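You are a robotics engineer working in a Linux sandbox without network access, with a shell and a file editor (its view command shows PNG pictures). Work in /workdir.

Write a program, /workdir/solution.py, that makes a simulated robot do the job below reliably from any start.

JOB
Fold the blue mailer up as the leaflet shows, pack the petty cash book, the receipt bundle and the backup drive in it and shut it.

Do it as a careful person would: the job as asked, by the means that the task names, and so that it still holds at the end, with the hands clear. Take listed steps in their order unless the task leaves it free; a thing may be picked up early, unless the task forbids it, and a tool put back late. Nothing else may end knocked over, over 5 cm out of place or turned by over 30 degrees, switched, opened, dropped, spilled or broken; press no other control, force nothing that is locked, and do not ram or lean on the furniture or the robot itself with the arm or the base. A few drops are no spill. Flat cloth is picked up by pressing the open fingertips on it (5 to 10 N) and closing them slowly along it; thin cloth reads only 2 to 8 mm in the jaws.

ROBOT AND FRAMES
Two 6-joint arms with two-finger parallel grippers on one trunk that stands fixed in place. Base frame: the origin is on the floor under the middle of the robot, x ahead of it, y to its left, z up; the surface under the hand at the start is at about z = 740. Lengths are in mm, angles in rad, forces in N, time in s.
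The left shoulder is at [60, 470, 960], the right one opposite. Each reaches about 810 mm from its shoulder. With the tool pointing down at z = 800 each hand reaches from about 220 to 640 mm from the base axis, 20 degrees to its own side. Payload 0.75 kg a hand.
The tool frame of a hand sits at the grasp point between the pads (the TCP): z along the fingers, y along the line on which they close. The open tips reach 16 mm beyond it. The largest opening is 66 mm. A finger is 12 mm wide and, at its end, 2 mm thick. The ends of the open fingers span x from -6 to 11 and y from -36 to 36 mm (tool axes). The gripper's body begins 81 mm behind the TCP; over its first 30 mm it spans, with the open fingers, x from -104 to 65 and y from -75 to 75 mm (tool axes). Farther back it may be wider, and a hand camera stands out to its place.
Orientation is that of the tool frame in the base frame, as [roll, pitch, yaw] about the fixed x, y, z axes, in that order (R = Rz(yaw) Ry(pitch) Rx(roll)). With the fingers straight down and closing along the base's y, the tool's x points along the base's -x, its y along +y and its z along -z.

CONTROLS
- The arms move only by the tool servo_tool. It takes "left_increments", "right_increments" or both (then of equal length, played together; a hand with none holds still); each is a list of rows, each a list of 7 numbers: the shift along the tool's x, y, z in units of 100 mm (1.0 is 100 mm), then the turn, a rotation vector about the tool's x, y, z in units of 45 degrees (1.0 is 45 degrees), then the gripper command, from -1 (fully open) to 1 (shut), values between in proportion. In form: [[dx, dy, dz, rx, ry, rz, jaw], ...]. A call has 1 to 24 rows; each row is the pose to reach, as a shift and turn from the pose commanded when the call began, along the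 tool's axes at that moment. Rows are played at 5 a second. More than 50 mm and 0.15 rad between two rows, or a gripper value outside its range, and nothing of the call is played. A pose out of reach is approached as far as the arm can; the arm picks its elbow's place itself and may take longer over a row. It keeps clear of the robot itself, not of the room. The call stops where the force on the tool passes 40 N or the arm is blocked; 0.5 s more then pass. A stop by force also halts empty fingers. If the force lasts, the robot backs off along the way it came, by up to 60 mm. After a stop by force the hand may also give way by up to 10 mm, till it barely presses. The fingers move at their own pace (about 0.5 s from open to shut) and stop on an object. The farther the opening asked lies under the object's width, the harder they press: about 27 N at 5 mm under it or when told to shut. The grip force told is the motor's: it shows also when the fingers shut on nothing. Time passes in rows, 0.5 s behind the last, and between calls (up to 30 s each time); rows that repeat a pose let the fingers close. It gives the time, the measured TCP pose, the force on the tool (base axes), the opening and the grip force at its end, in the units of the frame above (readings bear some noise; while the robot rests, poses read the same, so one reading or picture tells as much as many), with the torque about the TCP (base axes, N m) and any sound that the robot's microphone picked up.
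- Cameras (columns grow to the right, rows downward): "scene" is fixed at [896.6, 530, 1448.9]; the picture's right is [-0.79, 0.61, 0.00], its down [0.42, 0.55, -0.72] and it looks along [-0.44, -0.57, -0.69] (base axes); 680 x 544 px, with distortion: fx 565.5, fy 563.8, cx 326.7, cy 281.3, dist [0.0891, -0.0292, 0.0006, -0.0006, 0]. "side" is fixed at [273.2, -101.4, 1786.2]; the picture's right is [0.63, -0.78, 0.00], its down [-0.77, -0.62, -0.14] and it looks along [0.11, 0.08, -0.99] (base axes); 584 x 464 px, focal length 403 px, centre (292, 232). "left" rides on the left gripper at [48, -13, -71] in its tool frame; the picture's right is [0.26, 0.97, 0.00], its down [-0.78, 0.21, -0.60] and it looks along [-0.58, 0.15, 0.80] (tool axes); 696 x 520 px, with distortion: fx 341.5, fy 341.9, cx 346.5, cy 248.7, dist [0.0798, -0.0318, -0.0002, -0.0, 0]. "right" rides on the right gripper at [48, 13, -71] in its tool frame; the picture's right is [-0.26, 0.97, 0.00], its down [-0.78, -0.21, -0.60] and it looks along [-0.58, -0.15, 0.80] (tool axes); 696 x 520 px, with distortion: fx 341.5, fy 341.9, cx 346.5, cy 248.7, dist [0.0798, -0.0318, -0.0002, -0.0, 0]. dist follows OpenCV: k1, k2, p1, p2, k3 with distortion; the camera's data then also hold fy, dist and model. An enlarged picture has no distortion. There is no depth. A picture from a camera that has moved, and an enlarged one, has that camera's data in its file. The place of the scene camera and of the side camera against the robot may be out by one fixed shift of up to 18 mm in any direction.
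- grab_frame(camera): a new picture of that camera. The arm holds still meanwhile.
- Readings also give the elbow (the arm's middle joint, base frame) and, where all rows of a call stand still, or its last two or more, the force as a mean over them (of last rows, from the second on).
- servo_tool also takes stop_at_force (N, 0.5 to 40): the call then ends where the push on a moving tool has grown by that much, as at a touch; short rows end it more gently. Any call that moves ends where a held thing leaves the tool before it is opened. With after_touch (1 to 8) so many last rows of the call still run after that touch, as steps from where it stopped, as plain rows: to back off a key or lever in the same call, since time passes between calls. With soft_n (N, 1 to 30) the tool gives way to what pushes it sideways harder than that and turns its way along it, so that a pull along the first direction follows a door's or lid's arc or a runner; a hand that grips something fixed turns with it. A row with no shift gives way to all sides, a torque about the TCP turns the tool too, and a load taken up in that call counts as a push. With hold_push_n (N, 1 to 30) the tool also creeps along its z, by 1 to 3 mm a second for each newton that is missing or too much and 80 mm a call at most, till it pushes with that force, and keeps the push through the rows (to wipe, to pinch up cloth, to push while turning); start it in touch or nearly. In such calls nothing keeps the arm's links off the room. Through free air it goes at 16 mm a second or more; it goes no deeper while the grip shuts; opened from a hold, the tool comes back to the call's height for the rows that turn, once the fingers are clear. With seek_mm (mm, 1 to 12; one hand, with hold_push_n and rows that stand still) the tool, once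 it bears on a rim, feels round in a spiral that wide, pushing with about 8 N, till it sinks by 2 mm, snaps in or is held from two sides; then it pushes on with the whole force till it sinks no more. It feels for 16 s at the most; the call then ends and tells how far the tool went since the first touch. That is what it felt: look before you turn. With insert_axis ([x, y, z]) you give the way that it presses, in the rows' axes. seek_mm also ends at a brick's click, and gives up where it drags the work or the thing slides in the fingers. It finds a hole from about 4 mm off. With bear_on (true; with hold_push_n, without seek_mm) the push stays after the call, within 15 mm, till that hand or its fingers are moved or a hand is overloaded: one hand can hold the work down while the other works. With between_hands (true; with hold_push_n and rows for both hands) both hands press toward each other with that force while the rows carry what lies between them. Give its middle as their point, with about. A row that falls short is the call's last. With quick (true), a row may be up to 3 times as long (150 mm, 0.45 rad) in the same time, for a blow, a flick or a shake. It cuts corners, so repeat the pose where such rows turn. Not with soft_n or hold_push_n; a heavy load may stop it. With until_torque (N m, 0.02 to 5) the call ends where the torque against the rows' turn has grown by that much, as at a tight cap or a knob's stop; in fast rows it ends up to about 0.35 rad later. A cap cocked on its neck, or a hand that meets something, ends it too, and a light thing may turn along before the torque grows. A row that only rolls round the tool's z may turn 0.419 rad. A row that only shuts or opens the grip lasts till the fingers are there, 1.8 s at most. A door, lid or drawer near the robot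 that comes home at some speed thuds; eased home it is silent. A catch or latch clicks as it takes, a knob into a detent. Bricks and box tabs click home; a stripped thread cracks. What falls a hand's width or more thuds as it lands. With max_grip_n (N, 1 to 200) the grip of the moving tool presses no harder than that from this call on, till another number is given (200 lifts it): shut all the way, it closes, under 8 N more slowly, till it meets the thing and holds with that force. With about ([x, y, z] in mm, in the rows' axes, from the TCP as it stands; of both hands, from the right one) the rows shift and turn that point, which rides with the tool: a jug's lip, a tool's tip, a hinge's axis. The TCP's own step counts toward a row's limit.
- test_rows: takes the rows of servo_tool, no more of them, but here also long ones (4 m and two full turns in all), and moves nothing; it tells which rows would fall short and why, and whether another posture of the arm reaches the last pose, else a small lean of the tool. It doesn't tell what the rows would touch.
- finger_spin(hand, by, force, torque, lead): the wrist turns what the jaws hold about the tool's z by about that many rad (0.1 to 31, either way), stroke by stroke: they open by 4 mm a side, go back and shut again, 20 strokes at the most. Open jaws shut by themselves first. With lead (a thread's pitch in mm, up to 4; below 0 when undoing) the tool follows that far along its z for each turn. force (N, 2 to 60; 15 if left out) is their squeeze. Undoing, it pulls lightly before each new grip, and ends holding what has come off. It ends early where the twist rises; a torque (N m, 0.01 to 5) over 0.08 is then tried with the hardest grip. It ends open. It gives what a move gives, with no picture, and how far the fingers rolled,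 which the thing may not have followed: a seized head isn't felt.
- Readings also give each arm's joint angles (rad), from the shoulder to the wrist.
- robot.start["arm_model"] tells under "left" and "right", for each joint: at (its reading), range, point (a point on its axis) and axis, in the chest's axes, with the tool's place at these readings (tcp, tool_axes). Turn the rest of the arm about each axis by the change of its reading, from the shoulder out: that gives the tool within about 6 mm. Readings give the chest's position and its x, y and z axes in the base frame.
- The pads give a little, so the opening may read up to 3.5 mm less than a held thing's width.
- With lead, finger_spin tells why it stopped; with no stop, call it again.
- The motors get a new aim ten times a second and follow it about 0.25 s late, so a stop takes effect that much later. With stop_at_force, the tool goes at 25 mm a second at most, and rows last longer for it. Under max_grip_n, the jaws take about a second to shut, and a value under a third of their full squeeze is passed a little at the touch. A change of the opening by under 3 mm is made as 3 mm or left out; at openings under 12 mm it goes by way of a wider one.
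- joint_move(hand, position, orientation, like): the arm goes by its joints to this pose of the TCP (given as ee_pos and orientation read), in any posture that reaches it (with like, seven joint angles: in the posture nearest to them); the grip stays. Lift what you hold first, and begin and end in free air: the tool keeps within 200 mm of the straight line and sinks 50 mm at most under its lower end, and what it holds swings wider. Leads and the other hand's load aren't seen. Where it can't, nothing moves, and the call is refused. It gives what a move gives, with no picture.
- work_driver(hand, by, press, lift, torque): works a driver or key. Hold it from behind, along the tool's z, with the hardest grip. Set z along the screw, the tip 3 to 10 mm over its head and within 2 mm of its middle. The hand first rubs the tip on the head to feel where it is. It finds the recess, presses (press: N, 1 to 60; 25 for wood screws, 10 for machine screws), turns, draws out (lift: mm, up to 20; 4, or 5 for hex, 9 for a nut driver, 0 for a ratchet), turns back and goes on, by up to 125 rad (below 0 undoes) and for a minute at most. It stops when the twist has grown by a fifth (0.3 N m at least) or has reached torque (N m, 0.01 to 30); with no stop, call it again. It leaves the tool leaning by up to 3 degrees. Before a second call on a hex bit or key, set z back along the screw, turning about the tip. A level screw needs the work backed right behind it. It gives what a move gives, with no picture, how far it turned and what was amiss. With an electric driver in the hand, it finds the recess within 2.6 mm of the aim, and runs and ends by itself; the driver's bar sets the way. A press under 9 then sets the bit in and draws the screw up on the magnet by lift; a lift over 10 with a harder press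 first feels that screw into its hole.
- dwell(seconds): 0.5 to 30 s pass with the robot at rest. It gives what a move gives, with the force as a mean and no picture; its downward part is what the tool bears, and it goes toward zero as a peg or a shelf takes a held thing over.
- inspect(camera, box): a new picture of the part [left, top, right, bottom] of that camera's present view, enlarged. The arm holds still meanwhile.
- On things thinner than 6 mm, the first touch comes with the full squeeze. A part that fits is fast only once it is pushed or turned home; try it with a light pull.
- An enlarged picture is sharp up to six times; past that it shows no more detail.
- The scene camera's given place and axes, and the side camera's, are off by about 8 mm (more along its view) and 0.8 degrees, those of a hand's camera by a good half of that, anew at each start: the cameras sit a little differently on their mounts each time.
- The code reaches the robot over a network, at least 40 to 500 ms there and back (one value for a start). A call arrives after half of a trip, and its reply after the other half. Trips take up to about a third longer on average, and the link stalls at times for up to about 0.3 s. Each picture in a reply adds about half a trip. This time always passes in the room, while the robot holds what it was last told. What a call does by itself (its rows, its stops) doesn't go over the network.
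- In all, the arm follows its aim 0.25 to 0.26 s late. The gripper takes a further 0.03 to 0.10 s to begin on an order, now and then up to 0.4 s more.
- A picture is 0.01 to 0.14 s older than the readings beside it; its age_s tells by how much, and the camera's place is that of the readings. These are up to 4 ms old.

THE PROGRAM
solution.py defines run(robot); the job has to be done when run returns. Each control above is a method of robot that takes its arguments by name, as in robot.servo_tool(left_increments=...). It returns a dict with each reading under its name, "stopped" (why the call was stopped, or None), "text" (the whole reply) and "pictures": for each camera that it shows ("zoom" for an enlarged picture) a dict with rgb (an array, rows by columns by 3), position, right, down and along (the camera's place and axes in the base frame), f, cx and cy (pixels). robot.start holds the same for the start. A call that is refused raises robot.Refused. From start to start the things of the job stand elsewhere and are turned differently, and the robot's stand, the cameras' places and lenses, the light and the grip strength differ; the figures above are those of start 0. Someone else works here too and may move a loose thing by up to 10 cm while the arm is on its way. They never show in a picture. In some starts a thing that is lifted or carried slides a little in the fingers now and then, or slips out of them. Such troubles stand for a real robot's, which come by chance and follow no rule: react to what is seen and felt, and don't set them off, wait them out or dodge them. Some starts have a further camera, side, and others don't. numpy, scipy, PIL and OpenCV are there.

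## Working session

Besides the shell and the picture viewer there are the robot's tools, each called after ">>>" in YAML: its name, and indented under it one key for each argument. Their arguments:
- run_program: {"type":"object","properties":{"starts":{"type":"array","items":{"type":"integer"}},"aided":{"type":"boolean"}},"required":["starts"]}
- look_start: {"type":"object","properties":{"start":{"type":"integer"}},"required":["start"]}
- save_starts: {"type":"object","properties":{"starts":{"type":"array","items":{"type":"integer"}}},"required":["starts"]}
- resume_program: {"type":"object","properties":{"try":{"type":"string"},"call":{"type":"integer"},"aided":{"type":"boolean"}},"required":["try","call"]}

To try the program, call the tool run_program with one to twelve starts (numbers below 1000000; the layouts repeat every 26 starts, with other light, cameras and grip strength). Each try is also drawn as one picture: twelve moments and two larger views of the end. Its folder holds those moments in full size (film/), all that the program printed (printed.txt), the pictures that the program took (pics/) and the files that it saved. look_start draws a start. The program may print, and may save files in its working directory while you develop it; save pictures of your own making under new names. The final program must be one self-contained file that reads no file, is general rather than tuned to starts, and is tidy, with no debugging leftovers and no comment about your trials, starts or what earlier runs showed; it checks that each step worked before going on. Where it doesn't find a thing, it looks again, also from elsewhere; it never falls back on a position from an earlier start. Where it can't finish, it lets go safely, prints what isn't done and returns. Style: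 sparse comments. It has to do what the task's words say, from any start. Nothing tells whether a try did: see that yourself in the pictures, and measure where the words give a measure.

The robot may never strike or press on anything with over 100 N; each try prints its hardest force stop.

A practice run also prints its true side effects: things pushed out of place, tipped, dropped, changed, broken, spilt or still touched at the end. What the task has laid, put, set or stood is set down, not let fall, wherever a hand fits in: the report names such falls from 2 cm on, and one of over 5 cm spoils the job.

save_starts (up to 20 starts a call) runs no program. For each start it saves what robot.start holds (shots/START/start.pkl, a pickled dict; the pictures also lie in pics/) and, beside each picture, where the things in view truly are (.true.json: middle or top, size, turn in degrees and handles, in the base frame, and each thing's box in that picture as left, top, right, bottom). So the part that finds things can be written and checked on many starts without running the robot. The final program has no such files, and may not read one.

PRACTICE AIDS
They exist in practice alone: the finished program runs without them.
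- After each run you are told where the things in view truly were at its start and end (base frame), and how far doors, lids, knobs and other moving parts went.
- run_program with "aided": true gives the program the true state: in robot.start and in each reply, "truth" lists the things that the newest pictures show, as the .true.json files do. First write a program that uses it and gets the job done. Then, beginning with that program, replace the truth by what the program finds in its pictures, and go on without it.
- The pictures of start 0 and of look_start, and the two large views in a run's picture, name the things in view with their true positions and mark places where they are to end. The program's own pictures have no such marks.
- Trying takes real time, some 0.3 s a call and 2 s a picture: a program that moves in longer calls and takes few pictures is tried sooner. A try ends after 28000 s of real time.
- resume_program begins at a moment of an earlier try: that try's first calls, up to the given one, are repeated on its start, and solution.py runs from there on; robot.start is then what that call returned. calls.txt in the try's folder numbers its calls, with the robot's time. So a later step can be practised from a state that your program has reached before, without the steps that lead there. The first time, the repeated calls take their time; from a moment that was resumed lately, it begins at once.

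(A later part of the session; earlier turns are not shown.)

```bash
cd /workdir; ls; wc -l src/*.py; cat src/h_job.py
```

```text
__pycache__
an1.py
an2.py
c1.py
c2.py
c3.py
c4.py
cal.pkl
cal1.py
cal2.py
cal3.py
chk.py
dev.py
devjob.py
devtail.py
dry.py
dump.py
e1.py
e10.py
e11.py
e12.py
e13.py
e14.py
e15.py
e16.py
e17.py
e18.py
e19.py
e2.py
e20.py
e3.py
e4.py
e5.py
e6.py
e7.py
e8.py
e9.py
fr.py
fr2.py
fr3.py
fr4.py
fr5.py
geo.py
hull.py
ks.py
lg.py
lib0.py
locals.json
mk.sh
mont.py
ob.py
opt.py
pics
plan.py
poses.json
runs
s1.py
s2.py
shots
sim2d.py
solution.py
src
st.py
start0
tmp
vis0.py
x_common.py
  143 src/a_core.py
   91 src/b_box.py
   79 src/c_view.py
  109 src/d_err.py
  240 src/e_rig.py
   48 src/g_cal.py
  539 src/h_job.py
 1249 total


# ---------------------------------------------------------------- the job

BOOK, RECEIPTS, DRIVE = 'petty cash book', 'receipt bundle', 'backup drive'
THICK = 15.0
PARKING = {RECEIPTS: vec(285, -480), BOOK: vec(430, -460), DRIVE: vec(420, 470)}
FIRST_PLACE, WORK_PLACE = vec(330, 10, 3), vec(402, 0, 0)
TR, TV, TS, TF = 310, 40, -60, False
LETTER = {1: 'L', -1: 'R'}


def within_reach(s, point, spin=None):
    """A fingertip pose at a point of the base frame, leaning from the shoulder as far as the reach asks."""
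    dx, dy = point[:2] - vec(60, 470 * s)
    heading = np.degrees(np.arctan2(dy, dx))
    tilt = np.interp(np.hypot(dx, dy), [525, 620, 700, 750], [6, 23, 40, 55])
    R = attitude(heading, tilt, heading if spin is None else spin)
    return frame(R, point - R @ TIP)


def polar(r, angle, behind=0.0):
    """A point `r` along a panel that stands at `angle`, and `behind` its middle plane: (along the flat, off it)."""
    return vec(r * cosd(angle) + behind * sind(angle), r * sind(angle) - behind * cosd(angle))


def leaned(T, degrees):
    """The pose swung about the jaws' line at the fingertips, which draws the gripper's body back."""
    R = turn(Y, -degrees)
    return T @ frame(R, TIP - R @ TIP)


def stages(a, b, step):
    return np.linspace(a, b, max(1, int(np.ceil(abs(b - a) / step))) + 1)


class Job:
    def __init__(self, robot):
        self.rig = Rig(robot)
        self.place = None
        self.angles = dict.fromkeys(CREASES, 0.0)
        self.items = {}
        self.holder = None

    # ---- poses in the box's frame, given for the left hand and mirrored for the right

    def ground(self, place=None):
        x, y, yaw = self.place if place is None else place
        return frame(turn(Z, yaw), (x, y, TABLE))

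    def at(self, s, point, heading, tilt, spin, finger=0.0):
        """Tool pose with `point` at the fingertips' middle, or `finger` mm from it along the jaws' line."""
        return self.ground() @ hand_pose(s, vec(*point), heading, tilt, spin) @ frame(None, (0, -s * finger, 0))

    def clamp(self, s, panel, angles, point, slant, flipped=False):
        """Tool pose with the jaws across a flap at a point of the flat blank; `slant` turns the fingers toward +u."""
        z, y = vec(sind(slant), -s * cosd(slant), 0), Z * s * (1 if flipped else -1)
        R = np.c_[np.cross(y, z), y, z]
        F = panel_frames(shift(self.ground(), Z * 2.1), {**self.angles, **angles})[panel]
        return F @ frame(R, vec(point[0], s * point[1], 0) - R @ TIP)

    def ready(self, s, spin=-45):
        return self.at(s, (-50, 205, 140), -90, 15, spin)

    def stand_by(self, *sides):
        self.rig.swing({HAND[s]: [self.ready(s)] for s in sides})

    def views(self):
        frames = panel_frames(on_table(*self.place), self.angles)
        points = np.vstack([apply(frames[name], np.pad(p[3], ((0, 0), (0, 1)))) for name, p in PANELS.items()])
        points = np.vstack([points + d for d in block((-25, 25), (-25, 25), (0, 25))])
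        return [self.rig.zoom(c, points) for c in self.rig.fixed] + [self.rig.look(h) for h in HANDS]

    # ---- pressing and dragging

    def press_on(self, poses, force):
        """Sets shut fingertips down from just above and bears on what lies under them."""
        self.rig.move({h: [shift(T, Z * 13)] for h, T in poses.items()})
        self.rig.move({h: [T] for h, T in poses.items()}, step=3)
        self.rig.press({h: -force * Z for h in poses})

    def lift_off(self, hands, height):
        rig = self.rig
        rig.relax(*hands)
        rig.move({h: [shift(rig.goal[h], Z * z) for z in (4, 12, height)] for h in hands}, step=25)

    def drag(self, paths, force, step):
        self.rig.swing({h: [(shift(path[0], Z * 70), SHUT)] for h, path in paths.items()})
        self.press_on({h: path[0] for h, path in paths.items()}, force)
        self.rig.move({h: path[1:] for h, path in paths.items()}, step=step)
        self.lift_off(list(paths), 70)

    def hold(self, s, point, angles, force):
        """One fingertip holds the blank down while the other hand works."""
        self.let_go()
        h, T = HAND[s], self.at(s, (*point, 1), *angles)
        self.rig.swing({h: [(self.ready(s, np.clip(angles[2], -150, 60)), SHUT), shift(T, Z * 95)]})
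        self.press_on({h: T}, force)
        self.holder = s

    def let_go(self):
        if self.holder:
            s, self.holder = self.holder, None
            self.lift_off([HAND[s]], 95)
            self.stand_by(s)

    def clear_table(self):
        """Slides the three things aside, within easy reach and out of the blank's way."""
        for names in ((RECEIPTS, DRIVE), (BOOK,)):
            for _ in range(4):
                self.find_items()
                paths = {}
                for name in names:
                    s, here = int(np.sign(PARKING[name][1])), self.items[name][:2]
                    if np.linalg.norm(here - PARKING[name]) > 35:
                        via = vec(455, -340) if name == BOOK and here[0] > 480 else (here + PARKING[name]) / 2
                        points = np.vstack([np.linspace(here, via, 4), np.linspace(via, PARKING[name], 4)[1:]])
                        paths[HAND[s]] = [within_reach(s, vec(*p, TABLE + THICK - 1)) for p in points]
                if not paths:
                    break
                self.drag(paths, 4, 12)
                self.rig.swing({h: [rest_pose(SIDE[h])] for h in paths})
            else:
                raise Failed('the things could not be slid aside')

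    def shift_blank(self, target, point, spin):
        for _ in range(3):
            self.observe('shift')
            if np.abs(self.place - target)[:2].max() < 12 and abs(self.place[2] - target[2]) < 4:
                return
            places = np.linspace(self.place, target, 5)
            self.drag({HAND[s]: [within_reach(s, apply(self.ground(p), (point[0], s * point[1], 1)), p[2] + s * spin)
                                 for p in places] for s in (1, -1)}, 7, 7)
            self.stand_by(1, -1)
        raise Failed('the blank could not be slid into place')

    # ---- getting a flap off the table

    def pry(self, s, flaps, u, root, length, end, spin, enough):
        """Lifts a flap by a light pressure on its edge until its crease keeps it off the table."""
        rig, h = self.rig, HAND[s]

        def tip(r, z):
            return self.at(s, (u, root + r + 6, z), -90, 5, spin, 33 * cosd(spin))
        for attempt in range(5):
            rig.swing({h: [(tip(length, 75), OPEN)]})
            self.observe('pry', h)
            if sum(self.angles[name] for name in flaps) > enough:
                return
            if attempt == 4:
                raise Failed('a flap could not be lifted off the table')
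            rig.go(h, tip(length, 10))
            rig.settle(h, tries=2)
            rig.go(h, tip(length, -2), step=2)
            table = rig.pose(h)[2, 3] - tip(length, 0)[2, 3]
            rig.relax(h, lift=0.1)
            rig.grip(h, SHUT, 2)
            rig.go(h, tip(length, table - 2), step=2)
            rig.press({h: -6 * Z}, rows=1)
            rig.load[h] = np.zeros(3)
            rig.go(h, *[tip(*(polar(length, a) + (0, table))) for a in stages(0, end, 7)], step=3)
            self.note('pried', h)
            rig.wait(4)
            self.note('held', h)
            rig.grip(h, OPEN)
            rig.go(h, shift(rig.goal[h], Z * 30))

    def catch(self, h, T):
        """Slides the lower open finger under a raised flap and shuts the jaws on it."""
        rig = self.rig
        outside = shift(T, -45 * unit(T[:3, 2] * (1, 1, 0)))
        rig.swing({h: [(shift(outside, Z * 70), OPEN)]})
        rig.go(h, outside, step=20)
        rig.settle(h, tries=3)
        rig.go(h, T, step=6)
        rig.go(h, (T, jaw_for(16)))
        rig.grip(h, SHUT)
        self.note('caught', h)
        return rig.width(h) > 0.8

    def slip_off(self, *hands):
        rig = self.rig
        rig.move({h: [(rig.goal[h], jaw_for(34))] * 2 + [rig.goal[h] @ frame(None, -70 * Z)] for h in hands}, step=20)

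    # ---- front and back walls

    def start_back_wall(self):
        def grip(wall, wing):
            return self.clamp(1, 'wingL', {'back': wall, 'lid': 0, 'wingL': wing}, (185, 135), -15, flipped=True)
        self.hold(-1, (185, 45), (-50, 22, -60), 14)
        self.pry(1, ['wingL'], 208, 97, 60.5, 28, 0, 8)
        self.hold(-1, (-28, 65), (-35, 13, -90), 20)
        self.observe('wing')
        self.rig.swing({'left': [self.at(1, (170, 210, 120), -100, 25, -100)]})
        if not self.catch('left', grip(0, 44)):
            raise Failed('the lid wing was not caught')
        self.rig.go('left', *[grip(a, 44 - 0.35 * a) for a in stages(0, 112, 8)], step=10)
        self.rig.wait(5)
        self.note('top', 'left')
        self.rig.go('left', *[grip(a, 5) for a in stages(112, 68, 8)], step=14)
        self.slip_off('left')
        self.angles.update(back=52, wingL=16)
        self.stand_by(1)
        self.let_go()

    def start_front_wall(self):
        def grip(wall, ear):
            return self.clamp(1, 'earFL', {'front': wall, 'earFL': ear}, (-103, 143), 15)
        self.pry(1, ['earFL'], -96, 105, 62.5, 45, 0, 8)
        if not self.catch('left', grip(0, 44)):
            raise Failed('the front ear was not caught')
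        self.rig.go('left', *[grip(a, 44 + 0.18 * a) for a in stages(0, 64, 8)], step=10)
        self.rig.wait(4)
        self.note('top', 'left')
        self.rig.go('left', grip(52, 48), grip(42, 42), step=14)
        self.slip_off('left')
        self.angles.update(front=35, earFL=32)

    def flatten_ear(self):
        def tip(a, above=3):
            F = panel_frames(frame(None, Z * 2.1), {**self.angles, 'earFL': a})['earFL']
            return self.at(1, apply(F, (-104, 153, above)), -90, 12, -20)
        rig = self.rig
        rig.swing({'left': [(shift(tip(40), Z * 70), SHUT)]})
        self.observe('ear')
        rig.go('left', tip(self.angles['earFL'], 14), tip(-12), step=8)
        rig.wait(4)
        self.note('flat', 'left')
        rig.go('left', shift(tip(10), Z * 70), step=20)
        self.angles.update(earFL=5)

    def crease_front_wall(self, end):
        def tip(a):
            lean, below = np.interp(a, [14, 45, 100, 150], [6, 12, 5, 0]), np.interp(a, [14, 60], [14, 11])
            r, z = polar(68.7, a, 1.4) - (below * np.tan(np.radians(lean + 4)) + np.interp(a, [25, 60], [4, 0]), below)
            if a > 70:
                r, z = polar(57, a, 2)
            du, dv = np.tan(np.radians([lean, -15]))
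            return self.at(1, (-66.5 - r, 38, z + 2), np.degrees(np.arctan2(dv, du)),
                           np.degrees(np.arctan(np.hypot(du, dv))), 90, 33)
        rig = self.rig
        rig.swing({'left': [(self.ready(1, 30), OPEN)]})
        self.observe('front', 'left')
        begin = min(self.angles['front'], 75)
        outside = shift(tip(begin), -11 * self.ground()[:3, 0])
        rig.swing({'left': [shift(outside, Z * 60)]})
        rig.go('left', outside, step=15)
        rig.go('left', *[tip(a) for a in stages(begin, end, 14)], step=7)
        rig.settle('left', tries=1)
        rig.wait(5)
        self.note('front held', 'left')
        rig.go('left', *[tip(a) for a in stages(end, 76, 20)], shift(tip(76), Z * 60), step=15)
        self.angles.update(front=88, earFL=0)
        self.stand_by(1)

    def push_back_wall(self, s, end, seconds):
        def rod(a, v=84):
            u, z = polar(76, a, 6)
            return self.at(s, (66.5 + u, v, z + 2), -100, 65, -100)
        rig, h, begin = self.rig, HAND[s], min(self.angles['back'], 80) - 8
        rig.swing({h: [(self.at(s, (20, 250, 140), -100, 40, -100), SHUT), shift(rod(begin, 220), Z * 50)]})
        rig.go(h, rod(begin, 190), rod(begin, 120))
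        rig.go(h, rod(begin), *[rod(a) for a in stages(begin, end, 11)[1:]], step=7)
        if seconds:
            rig.settle(h, tries=2)
            rig.wait(seconds)
        self.note('back held', h)
        rig.go(h, *[rod(a) for a in stages(end, 74, 15)], rod(74, 215), step=15)
        self.angles.update(back=88)
        self.stand_by(s)

    def square_walls(self, s):
        """Nudges both walls upright: where they lean out, the ears stand too high for the side wall to roll over."""
        def tip(u, z=58):
            return self.at(s, (u, 50, z), -90, 10, 0)
        rig, h = self.rig, HAND[s]
        self.push_back_wall(s, 91, 0)
        rig.swing({h: [tip(-102, 105)]})
        rig.go(h, tip(-102))
        rig.go(h, tip(-88), tip(-73), step=5)
        self.note('front nudged', h)
        rig.go(h, tip(-98), tip(-98, 105), step=15)
        self.angles.update(front=88)
        self.stand_by(s)

    def raise_walls(self):
        self.shift_blank(FIRST_PLACE, (100, 135), -15)
        self.start_back_wall()
        self.shift_blank(WORK_PLACE, (-10, 140), -75)
        self.mark('pose2')
        self.hold(-1, (24, 40), (-90, 22, 100), 24)
        self.start_front_wall()
        self.mark('frontstart')
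        if self.variant & 1:
            self.flatten_ear()
        self.repeat('the front wall', ['front'], 83, self.crease_front_wall, (154, 160, 165))
        self.hold(-1, (-20, 160), (-90, 40, -120), 20)
        self.observe('back', 'left')
        self.mark('front')
        self.repeat('the back wall', ['back'], 85, lambda end: self.push_back_wall(1, end, 5), (168, 172, 175))

    def repeat(self, what, creases, enough, step, ends):
        """Over-folds further and further, until the creases stay where they are needed."""
        for end in ends:
            step(end)
            self.observe(what)
            if min(self.angles[name] for name in creases) > enough:
                return
        raise Failed(what + ' would not stay folded')

    # ---- ears and side walls

    def crease_ear(self, s, k, end):
        """Pushes a front (k = -1) or back (k = 1) ear round into the box."""
        def tip(a):
            v, u = polar(52, a, 5)
            if k < 0:
                angles = np.interp(a, [35, 80], [-70, -88]), 47, -60
            else:
                angles = np.interp(a, [0, 55, 105, 143], [-110, -88, -88, -75]), 54, np.interp(a, [105, 143], [0, 10])
            return self.at(s, (k * (66.5 - u), 105 + v, 25), *angles)
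        rig, h, name = self.rig, HAND[s], 'ear' + 'FB'[k > 0] + LETTER[s]
        begin = min(self.angles[name], 70) - 20
        outside = tip(begin) @ frame(None, -45 * Z)
        rig.swing({h: [(shift(outside, Z * 60), SHUT)]})
        rig.go(h, outside, tip(begin))
        rig.go(h, *[tip(a) for a in stages(begin, end, 15)[1:]], step=7)
        rig.settle(h, tries=1)
        rig.wait(5)
        self.note(name + ' held', h)
        rig.go(h, *[tip(a) for a in stages(end, 70, 20)], tip(70) @ frame(None, -70 * Z), step=15)
        self.angles[name] = 88
        self.stand_by(s)

    def hold_floor(self, s):
        if self.holder != s:
            self.hold(s, (-12, 55), (-90, 10, -180), 20)
            self.observe('held floor')

    def fold_ears(self, s):
        self.hold_floor(-s)
        for k in (-1, 1):
            self.repeat('an ear', ['ear' + 'FB'[k > 0] + LETTER[s]], 78, lambda end: self.crease_ear(s, k, end),
                        (148, 155, 160))

    def pry_side(self, s):
        self.hold_floor(-s)
        if self.angles['wing' + LETTER[s]] > 6:
            self.turn_wings((s,), -18, -2)
        self.pry(s, [name + LETTER[s] for name in ('outer', 'top', 'inner')], -12, 184.2, 67.3, 55, 0, 20)

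    def astride(self, s, v, z, tilt, gap):
        """Jaws across a side wall, with the inner fingertip at (v, z)."""
        return leaned(self.at(s, (-22, v, z), -90, tilt, 0, -gap / 2), 16), jaw_for(gap)

    def roll_side(self, s):
        """The leading fingertip curls the side flap over the ears; the jaws then pinch it over its slots."""
        def jaws(*way):
            return [self.astride(s, *p) for p in way]
        rig, h, k = self.rig, HAND[s], LETTER[s]
        frames = panel_frames(frame(None, Z * 2.1), self.angles)
        v, z = apply(frames['inner' + k], (0, s * 251.5, 0))[1:] * (s, 1)
        rig.swing({h: jaws((v + 20, z + 45, 48, 0))})
        rig.go(h, *jaws((v + 16, max(z - 18, 5), 48, 0)), step=15)
        rig.settle(h, tries=1)
        rig.go(h, *jaws((v, max(z - 18, 5), 48, 0), (222, 37, 48, 0), (197, 63, 48, 0), (169, 86, 48, 0),
                        (140, 100, 44, 20), (112, 103, 38, 52), (88, 99, 34, 64), (68, 86, 24, 64), (58, 68, 12, 64),
                        (60, 52, 4, 62), (68, 36, 0, 55), (77, 22, -2, 47), (80, 7, -2, 44)), step=6)
        self.note('roll', h)
        rig.go(h, *jaws((81, 9, -3, 36), (82, 12, -3, 31)), step=3)
        rig.go(h, *jaws((100, 12, -3, 0), (103, 13, 0, 0), (105, 15, 4, 0), (105, 15, 4, 0)), step=3)
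        self.note('pinched', h)
        self.seat_side(s)

    def seat_side(self, s):
        def jaws(*way):
            return [self.astride(s, *p) for p in way]
        rig, h, k = self.rig, HAND[s], LETTER[s]
        rig.go(h, *jaws((105, 8, -5, 0), (105, 8, -5, 0)), step=3)
        self.note('rocked', h)
        rig.go(h, *jaws((94, 16, 0, 22), (88, 20, 0, 34), (88, 90, 0, 34)), step=15)
        self.note('released', h)
        rig.go(h, *jaws((103, 90, 0, 0)))
        self.press_on({h: leaned(self.at(s, (-5, 103, 73), -90, 0, 0), 25)}, 25)
        self.note('pressed', h)
        self.lift_off([h], 50)
        self.angles.update({'outer' + k: 90, 'top' + k: 90, 'inner' + k: 90})
        self.stand_by(s)
        self.observe('rolled')
        if self.angles['top' + k] + self.angles['inner' + k] < 170:
            raise Failed('a side wall did not catch in its slots')

    # ---- packing

    def pack(self, name, level):
        rig = self.rig
        self.find_items()
        s = int(np.sign(self.items[name][1]))
        h = HAND[s]

        def grasp(z):
            x, y, yaw = self.items[name]
            return hand_pose(s, vec(x, s * y, TABLE + z), 0, 0, wrap(s * yaw + 45, 180) - 45)

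        def inside_box(z, v=12):
            return self.at(s, (np.interp(z, [40, 62], [-9, -22]), v, z), 0, 0, -90)
        rig.swing({h: [(grasp(100), OPEN)]})
        self.find_items(h)
        rig.go(h, grasp(28))
        rig.settle(h)
        rig.go(h, grasp(4), step=6)
        rig.grip(h, SHUT, 20)
        self.note('gripped', h)
        rig.go(h, grasp(30), step=10)
        rig.swing({h: [inside_box(30, 260), inside_box(92, 200)]})
        floor = CARD + level * THICK + 4
        rig.go(h, inside_box(92), inside_box(62), inside_box(floor + 14), step=22)
        rig.settle(h, within=2, tries=1)
        rig.go(h, inside_box(floor - 2), step=4)
        self.note('set', h)
        rig.grip(h, jaw_for(64))
        rig.go(h, inside_box(max(floor + 14, 40)), inside_box(62), inside_box(95), inside_box(110, 150), step=22)
        self.stand_by(s)
        self.observe('packed')

    # ---- the lid

    def turn_wings(self, sides, end, rest):
        """Clamps lid wings, holds them at `end` until the creases have set, and lets go at `rest`."""
        def grip(s, a):
            return self.clamp(s, 'wing' + LETTER[s], {'wing' + LETTER[s]: a}, (220, 137), -53)
        rig, hands = self.rig, [HAND[s] for s in sides]
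        begin = {s: self.angles['wing' + LETTER[s]] for s in sides}
        rig.swing({HAND[s]: [(grip(s, begin[s]) @ frame(None, -70 * Z), jaw_for(50))] for s in sides})
        rig.move({HAND[s]: [grip(s, begin[s]), (grip(s, begin[s]), SHUT), grip(s, begin[s])] for s in sides}, step=15)
        self.note('wings', *hands)
        count = len(stages(begin[sides[0]], end, 9))
        rig.move({HAND[s]: [grip(s, a) for a in np.linspace(begin[s], end, count)] for s in sides}, step=12)
        rig.wait(4)
        self.note('wings held', *hands)
        rig.move({HAND[s]: [grip(s, a) for a in stages(end, rest, 12)] for s in sides}, step=15)
        self.slip_off(*hands)
        self.angles.update({'wing' + LETTER[s]: rest for s in sides})
        self.stand_by(*sides)
        self.observe('wings')

    def crease_wings(self, end):
        """Pinches each wing against the lid."""
        def jaws(s, a, out=0):
            v, u = polar(45, a, 2)
            gap = (u + 2) / 0.95 + np.interp(a, [50, 90, 110], [16, 4, 0]) if a > 50 else 54
            lean = (lid[0] - 66.5) * 1.0
            return self.at(s, (66.5 + lean - u, 97 + v + out, lid[2]), -108, 65, -108, -gap / 2), jaw_for(gap)
        rig, sides = self.rig, (1, -1)
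        lid = apply(panel_frames(frame(None, Z * 2.1), self.angles)['lid'], (214, 0, 0))
        begin = min(self.angles['wingL'], self.angles['wingR'], 85) - 12
        rig.swing({HAND[s]: [jaws(s, begin, 70)] for s in sides})
        rig.move({HAND[s]: [jaws(s, begin, 10)] for s in sides})
        rig.move({HAND[s]: [jaws(s, a) for a in stages(begin, end, 12)] for s in sides}, step=5)
        rig.wait(6)
        self.note('wings pinched', *HANDS)
        rig.move({HAND[s]: [jaws(s, a) for a in stages(end, 80, 20)] + [jaws(s, 80, 100)] for s in sides}, step=12)
        self.angles.update(wingL=93, wingR=93)
        self.stand_by(1, -1)

    def hold_wall(self):
        """The right hand bears on its side wall, clear of the lid."""
        if self.holder != -1:
            self.let_go()
            T = self.at(-1, (0, 105.5, 71), -90, 46, 0)
            self.rig.swing({'right': [(shift(T, self.ground()[:3, :3] @ vec(0, -25, 50)), SHUT)]})
            self.rig.go('right', shift(T, Z * 13))
            self.rig.settle('right', tries=3)
            self.press_on({'right': T}, 20)
            self.holder = -1
            self.observe('held wall')

    def fold_tuck(self, end):
        def grip(a):
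            return self.clamp(1, 'tuck', {'tuck': a}, (TR, TV), TS, flipped=TF)
        rig, begin = self.rig, self.angles['tuck']
        self.hold_wall()
        rig.swing({'left': [(shift(self.ready(1), Z * 170), jaw_for(50)), grip(begin) @ frame(None, -60 * Z)]})
        rig.go('left', grip(begin), (grip(begin), SHUT), grip(begin), step=15)
        self.note('tuck gripped', 'left')
        rig.go('left', *[grip(a) for a in stages(begin, end, 9)], step=12)
        rig.wait(4)
        self.note('tuck held', *HANDS)
        rig.go('left', *[grip(a) for a in stages(end, 0.58 * end, 12)], step=15)
        self.slip_off('left')
        self.angles.update(tuck=0.58 * end)

    def tuck_in(self):
        """A fingertip on the tuck flap lowers the lid, and steers the flap in behind the front wall."""
        def tip(lid, tuck, r, off=0):
            z, u = polar(LID, lid) + polar(r, lid + tuck, 3.5 + off)
            return self.at(1, (66.5 - u, 10, 70.2 + z), -40, np.interp(lid + tuck, [60, 170], [5, 50]), -35)
        rig = self.rig
        self.hold_wall()
        lid, tuck = self.angles['back'] + self.angles['lid'] - 90, self.angles['tuck']
        rig.swing({'left': [(tip(lid, tuck, 38, 50), SHUT)]})
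        rig.go('left', tip(lid, tuck, 38, 10))
        rig.go('left', *[tip(a, tuck + 6, 38) for a in stages(lid, 52, 8)], step=7)
        self.note('lid down', *HANDS)
        rig.go('left', *[tip(52, a, 38) for a in stages(tuck + 6, 116, 12)], step=4)
        rig.settle('left', tries=1)
        self.note('tuck over', *HANDS)
        rig.go('left', tip(58, 115, 38), tip(64, 113, 38), tip(69, 110, 38), step=3)
        rig.wait(3)
        self.note('tuck in', *HANDS)
        rig.go('left', tip(69, 108, 38, 6), tip(69, 105, 36, 22), shift(tip(69, 105, 36, 26), Z * 80), step=8)
        self.angles.update(lid=68, tuck=101)
        self.observe('tuck')

    def press_lid(self):
        def tip(a):
            z, u = polar(112, a, 2)
            return self.at(1, (66.5 - u, 15, 71 + z), -80, 20, -80)
        rig = self.rig
        rig.swing({'left': [(tip(45), SHUT)]})
        rig.go('left', *[tip(a) for a in stages(55, 90, 7)], step=5)
        rig.press({'left': -10 * Z})
        rig.wait(4)
        self.note('pressed', 'left')
        self.lift_off(['left'], 80)
        self.angles.update(lid=90, tuck=90)
        self.stand_by(1)
        self.let_go()
        self.observe('shut')

    def steps(self):
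        return [('clear', self.clear_table), ('walls', self.raise_walls),
                ('earsL', lambda: self.fold_ears(1)), ('earsR', lambda: self.fold_ears(-1)),
                ('square', lambda: self.square_walls(-1)), ('pryR', lambda: self.pry_side(-1)),
                ('rollR', lambda: self.roll_side(-1)), ('pryL', lambda: self.pry_side(1)), ('rollL', lambda: self.roll_side(1)), ('free', self.let_go),
                ('book', lambda: self.pack(BOOK, 0)), ('receipts', lambda: self.pack(RECEIPTS, 1)),
                ('drive', lambda: self.pack(DRIVE, 2)), ('wings0', lambda: self.turn_wings((1, -1), 92, 54)),
                ('wings', lambda: self.repeat('the wings', ['wingL', 'wingR'], 86, self.crease_wings, (157, 162, 166))),
                ('lid', lambda: self.fold_tuck(100)), ('tuck', self.tuck_in), ('press', self.press_lid)]
```

```bash
cd /workdir; cat src/a_core.py src/b_box.py src/e_rig.py
```

```text
"""Folds a roll-end mailer with two arms, packs three things into it and shuts it."""
import re

import cv2
import numpy as np
from scipy.optimize import least_squares
from scipy.spatial.transform import Rotation

HANDS = ('left', 'right')
SIDE = {'left': 1, 'right': -1}
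HAND = {1: 'left', -1: 'right'}
X, Y, Z = np.eye(3)


class Failed(Exception):
    pass


class Blocked(Failed):
    pass


def vec(*a):
    return np.array(a, float)


def unit(v):
    return np.asarray(v, float) / np.linalg.norm(v)


def cosd(a):
    return np.cos(np.radians(a))


def sind(a):
    return np.sin(np.radians(a))


def wrap(a, period=360.0):
    return (a + period / 2) % period - period / 2


def rot(w):
    return cv2.Rodrigues(np.asarray(w, float))[0]


def turn(axis, degrees):
    return rot(np.asarray(axis, float) * np.radians(degrees))


def rotvec(R):
    return Rotation.from_matrix(R).as_rotvec()


def frame(R=None, p=(0, 0, 0)):
    T = np.eye(4)
    if R is not None:
        T[:3, :3] = R
    T[:3, 3] = p
    return T


def inv(T):
    return frame(T[:3, :3].T, -T[:3, :3].T @ T[:3, 3])


def apply(T, P):
    return np.asarray(P, float) @ T[:3, :3].T + T[:3, 3]


def shift(T, d):
    return frame(None, d) @ T


def nudge(x):
    """Small rigid motion from a shift in mm and a rotation vector in degrees."""
    return frame(rot(np.radians(x[3:6])), x[:3])


def blend(A, B, t):
    return frame(A[:3, :3] @ rot(t * rotvec(A[:3, :3].T @ B[:3, :3])), A[:3, 3] + t * (B[:3, 3] - A[:3, 3]))


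# ---------------------------------------------------------------- arm kinematics

UPPER, FORE, WRIST = np.hypot(59.55, 300), 300.0, 199.8
BEND = np.arctan2(59.55, 300)
FLANGE = np.array([[0, 0, 1.0], [0, 1, 0], [-1, 0, 0]])
Q_LOW = vec(-3.054, -1.815, 0.035, -3.054, -1.832, -3.054)
Q_HIGH = vec(3.054, 1.221, 3.106, 3.054, 2.199, 3.054)


def joint_signs(s):
    return vec(-s, 1, 1, -s, 1, -s)


def links(s, q):
    """Frames of the six joints and of the tool, for joint angles in right-handed signs."""
    T = frame(rot(Z * q[0]), (60, 470 * s, 960))
    out = [T]
    for axis, angle, shift in ((Y, q[1], (0, 0, 0)), (Y, q[2] - np.pi / 2, (59.55, 0, 300)), (X, q[3], (200, 0, 0)),
                               (Y, q[4], (100, 0, 0)), (X, q[5], (0, 0, 0))):
        T = T @ frame(rot(axis * angle), shift)
        out.append(T)
    return out + [T @ frame(FLANGE, (WRIST, 0, 0))]


def solve_arm(s, T, near=None):
    """Joint angles for a tool pose (nearest to `near`), or None where the arm is too short."""
    w = T[:3, 3] - WRIST * T[:3, 2] - vec(60, 470 * s, 960)
    r, d = np.hypot(w[0], w[1]), np.linalg.norm(w)
    if d > UPPER + FORE - 1 or d < 80:
        return None
    shoulder = np.pi / 2 - np.arctan2(w[2], r) - np.arccos((UPPER ** 2 + d * d - FORE ** 2) / (2 * UPPER * d)) - BEND
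    elbow = np.pi - np.arccos((UPPER ** 2 + FORE ** 2 - d * d) / (2 * UPPER * FORE)) + BEND
    waist = np.arctan2(w[1], w[0])
    M = (rot(Z * waist) @ rot(Y * (shoulder + elbow - np.pi / 2))).T @ T[:3, :3] @ FLANGE.T
    options = []
    for k in (1, -1):
        options.append(vec(waist, shoulder, elbow, np.arctan2(k * M[1, 0], -k * M[2, 0]),
                           k * np.arccos(np.clip(M[0, 0], -1, 1)), np.arctan2(k * M[0, 1], k * M[0, 2])))
    if near is None:
        return options[0]
    for q in options:
        q[3::2] = near[3::2] + wrap(q[3::2] - near[3::2], 2 * np.pi)
    return min(options, key=lambda q: np.abs(q - near).sum())


def in_range(q, margin=0.03):
    return q is not None and bool(np.all(q > Q_LOW + margin) and np.all(q < Q_HIGH - margin))


def attitude(heading, tilt, spin):
    """Tool axes: turned by `spin` about the vertical, then the fingers swung by `tilt` from down toward `heading`."""
    return turn(vec(sind(heading), -cosd(heading), 0), tilt) @ turn(Z, spin) @ np.diag([-1.0, 1, -1])


def jacobian(s, q, point=None):
    """How the tool moves (mm at `point`, rad) with each joint."""
    F = links(s, q)
    point = F[-1][:3, 3] if point is None else point
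    axes = [T[:3, k] for T, k in zip(F, (2, 1, 1, 0, 1, 0))]
    return np.array([np.r_[np.cross(a, point - T[:3, 3]), a] for a, T in zip(axes, F)]).T


# ---------------------------------------------------------------- the mailer

TABLE, CARD = 740.0, 2.8
HALF_U, HALF_V, HEIGHT, LID = 66.5, 108.3, 68.8, 130.2


def arc(centre, radius, a0, a1, n=5):
    return [(centre[0] + radius * cosd(a), centre[1] + radius * sind(a)) for a in np.linspace(a0, a1, n)]


def mirrored(half):
    return half + [(u, -v) for u, v in half[::-1] if v]


def build_panels():
    """name: (parent, point on the crease, crease axis, outline) on the flat blank; u runs to the lid, v to the left."""
    panels = {
        'floor': (None, None, None, mirrored([(66.5, 108.3), (-66.5, 108.3)])),
        'front': ('floor', (-66.5, 0), Y, mirrored([(-66.5, 105.3), (-135.2, 105.3)] + arc((-135.2, 0), 10.5, 90, 0))),
        'back': ('floor', (66.5, 0), -Y, mirrored([(135.3, 105.3), (66.5, 105.3)])),
        'lid': ('back', (135.3, 0), -Y, mirrored([(265.5, 97.3), (135.3, 97.3)])),
        'tuck': ('lid', (265.5, 0), -Y, mirrored(arc((307.5, 73), 19.5, 0, 90) + [(265.5, 92.5)])),
    }
    ear = [(133.5, 105.3), (130.8, 143), (118, 167.5), (73, 167.5), (70, 164.5), (70, 105.3)]
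    wing = [(258.5, 97.3), (236, 157.5), (192.5, 157.5), (177.3, 148.5), (163.7, 138.8), (150.5, 126.5), (141.3, 112.5),
            (138, 97.3)]
    for s, k in ((1, 'L'), (-1, 'R')):
        for name, parent, crease, outline in (
                ('earB', 'back', 105, ear), ('earF', 'front', 105, [(-u, v) for u, v in ear]), ('wing', 'lid', 97, wing),
                ('outer', 'floor', 108.3, [(67.7, 108.3), (67.7, 177.5), (-67.7, 177.5), (-67.7, 108.3)]),
                ('top', 'outer' + k, 177.3, [(63.6, 177.5), (63.6, 184.2), (-63.6, 184.2), (-63.6, 177.5)]),
                ('inner', 'top' + k, 184.2, [(63.6, 184.2), (60.7, 251.5), (-60.7, 251.5), (-63.6, 184.2)])):
            panels[name + k] = (parent, (0, s * crease), s * X, [(u, s * v) for u, v in outline])
    for name, (parent, point, axis, outline) in panels.items():
        outline = np.array(outline, float)
        if cv2.contourArea(outline.astype(np.float32), True) < 0:
            outline = outline[::-1]
        panels[name] = (parent, None if point is None else vec(*point, 0), axis, outline)
    return panels


PANELS = build_panels()
CREASES = [name for name in PANELS if name != 'floor']


def panel_frames(pose, angles):
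    """Where each panel's flat coordinates lie in the base frame; z = 0 is the middle of the card."""
    out = {'floor': pose}
    for name in CREASES:
        parent, point, axis, _ = PANELS[name]
        R = turn(axis, angles.get(name, 0.0))
        out[name] = out[parent] @ frame(R, point - R @ point)
    return out


def on_table(x, y, yaw):
    return frame(turn(Z, yaw), (x, y, TABLE + CARD / 2))


def inside(outline, P):
    a, b = outline, np.roll(outline, -1, 0)
    u, v = P[:, :1], P[:, 1:2]
    spans = (a[:, 1] > v) != (b[:, 1] > v)
    cross = a[:, 0] + (v - a[:, 1]) * (b[:, 0] - a[:, 0]) / np.where(b[:, 1] == a[:, 1], 1, b[:, 1] - a[:, 1])
    return (spans & (u < cross)).sum(1) % 2 == 1


def rim_samples(outline, step):
    """Points along an outline, with their outward normals."""
    points, normals = [], []
    for a, b in zip(outline, np.roll(outline, -1, 0)):
        length = np.linalg.norm(b - a)
        n = max(1, int(round(length / step)))
        points += [a + (b - a) * (i + 0.5) / n for i in range(n)]
        normals += [vec(b[1] - a[1], a[0] - b[0]) / length] * n
    return np.pad(points, ((0, 0), (0, 1))), np.pad(normals, ((0, 0), (0, 1)))


def on_blank(P):
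    return np.any([inside(p[3], P) for p in PANELS.values()], 0)


def blank_rim():
    points, normals = map(np.vstack, zip(*[rim_samples(p[3], 5) for p in PANELS.values()]))
    free = ~on_blank(points + 2 * normals) & ~on_blank(points + 5 * normals)
    return points[free], normals[free]


RIM, RIM_NORMALS = blank_rim()


# ---------------------------------------------------------------- moving

OPEN, SHUT = -1.0, 1.0
STIFFNESS = vec(170, 330, 230, 65, 100, 10) * 1000


def slack(s, q):
    """How far each joint sags under its command, and how far friction holds it back (rad)."""
    reach = np.linalg.norm(apply(links(s, q)[-1], (0, 0, -130))[:2] - (60, 470 * s)) / 100 - 4
    return (np.radians([0, 1.2 + 0.32 * reach, 0.27, 0, 0.05, 0]),
            np.radians([0.15, 1.05 + 0.12 * reach, 0.4, 0.15, 0.22, 0.16]))


def jaw_for(width):
    return float(np.clip(1 - width / 33, -1, 1))


class Rig:
    """The two arms. Poses are true tool poses; joint offsets and friction are made up for on the way to the motors."""

    adrift = frozenset(HANDS)  # hands whose commanded pose is known only roughly: at the start and after a stop

    def __init__(self, robot):
        self.robot = robot
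        self.now = robot.start
        self.error = {h: np.zeros(12) for h in HANDS}
        self.fixed = {c: View(p) for c, p in robot.start['pictures'].items() if c in ('scene', 'side')}
        self.jaw = {h: OPEN for h in HANDS}
        self.aim, self.goal, self.lean, self.bias, self.load = {}, {}, {}, {}, {}
        for h in HANDS:
            self.sync(h)

    def sync(self, h):
        self.aim[h], self.goal[h] = self.reading(h), self.pose(h)
        self.lean[h], self.bias[h], self.load[h] = np.zeros(6), np.zeros(6), np.zeros(3)

    def command(self, h, q):
        sag, friction = slack(SIDE[h], q)
        q = q + self.lean[h] * friction - sag + self.bias[h] + self.load[h] @ jacobian(SIDE[h], q)[:3] / STIFFNESS
        return links(SIDE[h], q - np.radians(self.error[h][:6]))[-1]

    def jump(self, h, T):
        """Goes by the joints; afterwards the commanded pose is known exactly."""
        q = self.solve(h, T, None)
        aim = self.command(h, q)
        self.now = self.robot.joint_move(hand=h, position=aim[:3, 3].tolist(),
                                         orientation=Rotation.from_matrix(aim[:3, :3]).as_euler('xyz').tolist(),
                                         like=np.insert(q * joint_signs(SIDE[h]), 2, 0).tolist())
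        self.aim[h], self.goal[h] = aim, T
        self.adrift = self.adrift - {h}

    def reading(self, h):
        return frame(Rotation.from_euler('xyz', self.now[h + '_orientation']).as_matrix(), self.now[h + '_ee_pos'])

    def motors(self, h, T=None):
        q = np.delete(self.now[h + '_joint angles'], 2) * joint_signs(SIDE[h])
        exact = solve_arm(SIDE[h], self.reading(h) if T is None else T, q)
        return exact if exact is not None and np.abs(exact - q).max() < 0.02 else q

    def joints(self, h):
        return self.motors(h) + np.radians(self.error[h][:6])

    def pose(self, h):
        return links(SIDE[h], self.joints(h))[-1]

    def force(self, h):
        return np.array(self.now[h + '_force'], float)

    def width(self, h):
        return self.now[h + '_gripper_width']

    def send(self, paths, **options):
        """Plays motor poses, {hand: [(pose, jaw), ...]}; goes on where card has only slipped from between the pads."""
        slips = 0
        while any(paths.values()):
            rows = {}
            for h, path in paths.items():
                steps = [(inv(self.aim[h]) @ T, jaw) for T, jaw in path[:24]]
                rows[h + '_increments'] = [[*(D[:3, 3] / 100).tolist(), *(rotvec(D[:3, :3]) / (np.pi / 4)).tolist(), jaw]
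                                           for D, jaw in steps]
                self.aim[h], self.jaw[h] = path[:24][-1]
            self.now = self.robot.servo_tool(**rows, **options)
            stop = self.now['stopped'] or 'out of reach' in self.now['text'] and 'a pose was out of reach'
            if not stop:
                paths = {h: path[24:] for h, path in paths.items()}
                continue
            self.adrift, slips = set(HANDS), slips + 1
            slipped = re.search(r'row (\d+).*held thing left', stop)
            if not slipped or slips > 8:
                for h in HANDS:
                    self.sync(h)
                raise Blocked(stop)
            rest = {h: path[int(slipped.group(1)):] or path[-1:] for h, path in paths.items()}
            count = max(map(len, rest.values()))
            rest = {h: rest.get(h) or [(self.aim[h], self.jaw[h])] * count for h in HANDS}
            self.aim = {h: self.reading(h) for h in HANDS}
            paths = self.spread(rest)

    def plan(self, paths, step, by_joints=False):
        """Joint angles and jaw values, row by row, on the way through the given poses."""
        state = {h: (self.goal[h], self.jaw[h], solve_arm(SIDE[h], self.goal[h], self.joints(h))) for h in paths}
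        rows = {h: [] for h in paths}
        for i in range(max(map(len, paths.values()))):
            ends, count = {}, 1
            for h, path in paths.items():
                point = path[min(i, len(path) - 1)]
                T, jaw = point if isinstance(point, tuple) else (point, state[h][1])
                ends[h] = (T, jaw, self.solve(h, T, None if by_joints else state[h][2]))
                D = inv(state[h][0]) @ T
                count = max(count, np.linalg.norm(apply(D, TIP) - TIP) / step,
                            np.linalg.norm(rotvec(D[:3, :3])) / min(0.125, step / 120),
                            np.abs(ends[h][2] - state[h][2]).max() / 0.15 * by_joints)
            count = int(np.ceil(count))
            for h, (T, jaw, end) in ends.items():
                A, before, begin = state[h]
                q = begin
                for t in np.arange(1, count + 1) / count:
                    q = begin + t * (end - begin) if by_joints else self.solve(h, blend(A, T, t), q)
                    rows[h].append((q, float(before + t * (jaw - before))))
                state[h] = (T, jaw, q)
        return rows

    def solve(self, h, T, near):
        q = solve_arm(SIDE[h], T, near)
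        if q is None or not in_range(q - np.radians(self.error[h][:6]), 0.015):
            raise Failed(f'the {h} arm cannot reach {np.round(T[:3, 3])}')
        return q

    def drive(self, rows, **options):
        """Plays planned rows, with each motor led by its friction in the way it is to turn."""
        paths = {}
        for h, path in rows.items():
            at, paths[h] = solve_arm(SIDE[h], self.goal[h], self.joints(h)), []
            for q, jaw in path:
                self.lean[h] = np.clip(self.lean[h] + (q - at) / 0.002, -1, 1)
                self.bias[h] = self.bias[h] * np.exp(-np.abs(q - at).max() / 0.3)
                paths[h].append((self.command(h, q), jaw))
                at = q
            self.goal[h] = links(SIDE[h], at)[-1]
        self.send(self.spread(paths), **options)

    def spread(self, paths):
        """Puts rows in between wherever a step is longer than the robot takes."""
        out, before = {h: [] for h in paths}, dict(self.aim)
        for row in zip(*paths.values()):
            steps = [inv(before[h]) @ T for h, (T, _) in zip(paths, row)]
            n = 1 + int(max(max(np.linalg.norm(D[:3, 3]) / 49, np.linalg.norm(rotvec(D[:3, :3])) / 0.145) for D in steps))
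            for h, (T, jaw) in zip(paths, row):
                out[h] += [(blend(before[h], T, (i + 1) / n), jaw) for i in range(n)]
                before[h] = T
        return out

    def move(self, paths, step=30.0, **options):
        """Straight pieces through poses, {hand: [pose or (pose, jaw), ...]}; the hands keep in step."""
        self.drive(self.plan(paths, step), **options)

    def go(self, h, *path, **options):
        self.move({h: list(path)}, **options)

    def swing(self, paths):
        """Like move, but by the joints: for free air."""
        for h in self.adrift & set(paths):
            self.jump(h, self.goal[h])
        self.drive(self.plan(paths, 40.0, by_joints=True))

    def grip(self, h, jaw, force=200):
        self.send({h: [(self.aim[h], jaw)]}, max_grip_n=force)

    def wait(self, seconds):
        self.now = self.robot.dwell(seconds=seconds)

    def tip(self, h):
        return apply(self.pose(h), TIP)

    def miss(self, h):
        return self.tip(h) - apply(self.goal[h], TIP)

    def settle(self, *hands, within=1.0, tries=4):
        """Creeps up on the goal joint by joint: a joint that fell short is asked for that much more."""
        for _ in range(tries):
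            paths = {}
            for h in hands:
                if np.linalg.norm(self.miss(h)) > within:
                    s, q = SIDE[h], self.joints(h)
                    goal = solve_arm(s, self.goal[h], q)
                    lag = goal - q
                    far = np.abs(lag) * np.linalg.norm(jacobian(s, q)[:3], axis=0) > 0.4 * within
                    self.bias[h] = np.clip(self.bias[h] + far * lag * np.where(lag * self.lean[h] > 0, 1, 0.5), -0.012, 0.012)
                    self.lean[h] = np.where(far, np.sign(lag), self.lean[h])
                    paths[h] = [(self.command(h, goal), self.jaw[h])]
            if not paths:
                break
            self.send(self.spread(paths))

    def press(self, loads, rows=3):
        """Changes, over some rows, the force that each hand is to bear on its work where it stands."""
        paths = {}
        for h, load in loads.items():
            q, paths[h] = solve_arm(SIDE[h], self.goal[h], self.joints(h)), []
            for self.load[h] in np.linspace(self.load[h], load, rows + 1)[1:]:
                paths[h].append((self.command(h, q), self.jaw[h]))
        self.send(self.spread(paths))

    def relax(self, *hands, lift=0.3):
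        """Takes the load off hands that press down, too little for the joints' friction to let them rise."""
        paths = {}
        for h in hands:
            q = self.joints(h)
            rise = np.linalg.lstsq(jacobian(SIDE[h], q), vec(0, 0, 1, 0, 0, 0), rcond=1e-6)[0]
            self.goal[h], self.bias[h], self.load[h] = self.pose(h), np.zeros(6), np.zeros(3)
            self.lean[h] = lift * np.clip(rise / 0.001, -1, 1)
            paths[h] = [(self.command(h, q), self.jaw[h])]
        self.send(self.spread(paths))

    def view(self, camera, picture):
        view = View(picture)
        if camera in HANDS:
            view.motors = self.motors(camera, view.pose @ inv(MOUNT[SIDE[camera]]))
            view.pose = camera_pose(SIDE[camera], view.motors, self.error[camera])
        else:
            view.pose = self.fixed[camera].pose
        hulls = []
        for h in HANDS:
            hulls += arm_hulls(SIDE[h], self.joints(h), self.width(h))[:2 if h == camera else None]
        hide(view, hulls, 6 if camera in HANDS else 2)
        return view

    def look(self, camera):
        return self.view(camera, self.robot.grab_frame(camera=camera)['pictures'][camera])

    def zoom(self, camera, points):
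        """An enlarged picture of the points from a fixed camera."""
        whole = self.fixed[camera]
        px = whole.project(points)
        half = whole.size * min(np.max(np.ptp(px, axis=0) / whole.size), 1) / 2
        middle = np.clip((px.min(0) + px.max(0)) / 2, half, whole.size - half)
        box = np.r_[middle - half, middle + half].round().astype(int).tolist()
        return self.view(camera, self.robot.inspect(camera=camera, box=box)['pictures']['zoom'])
```

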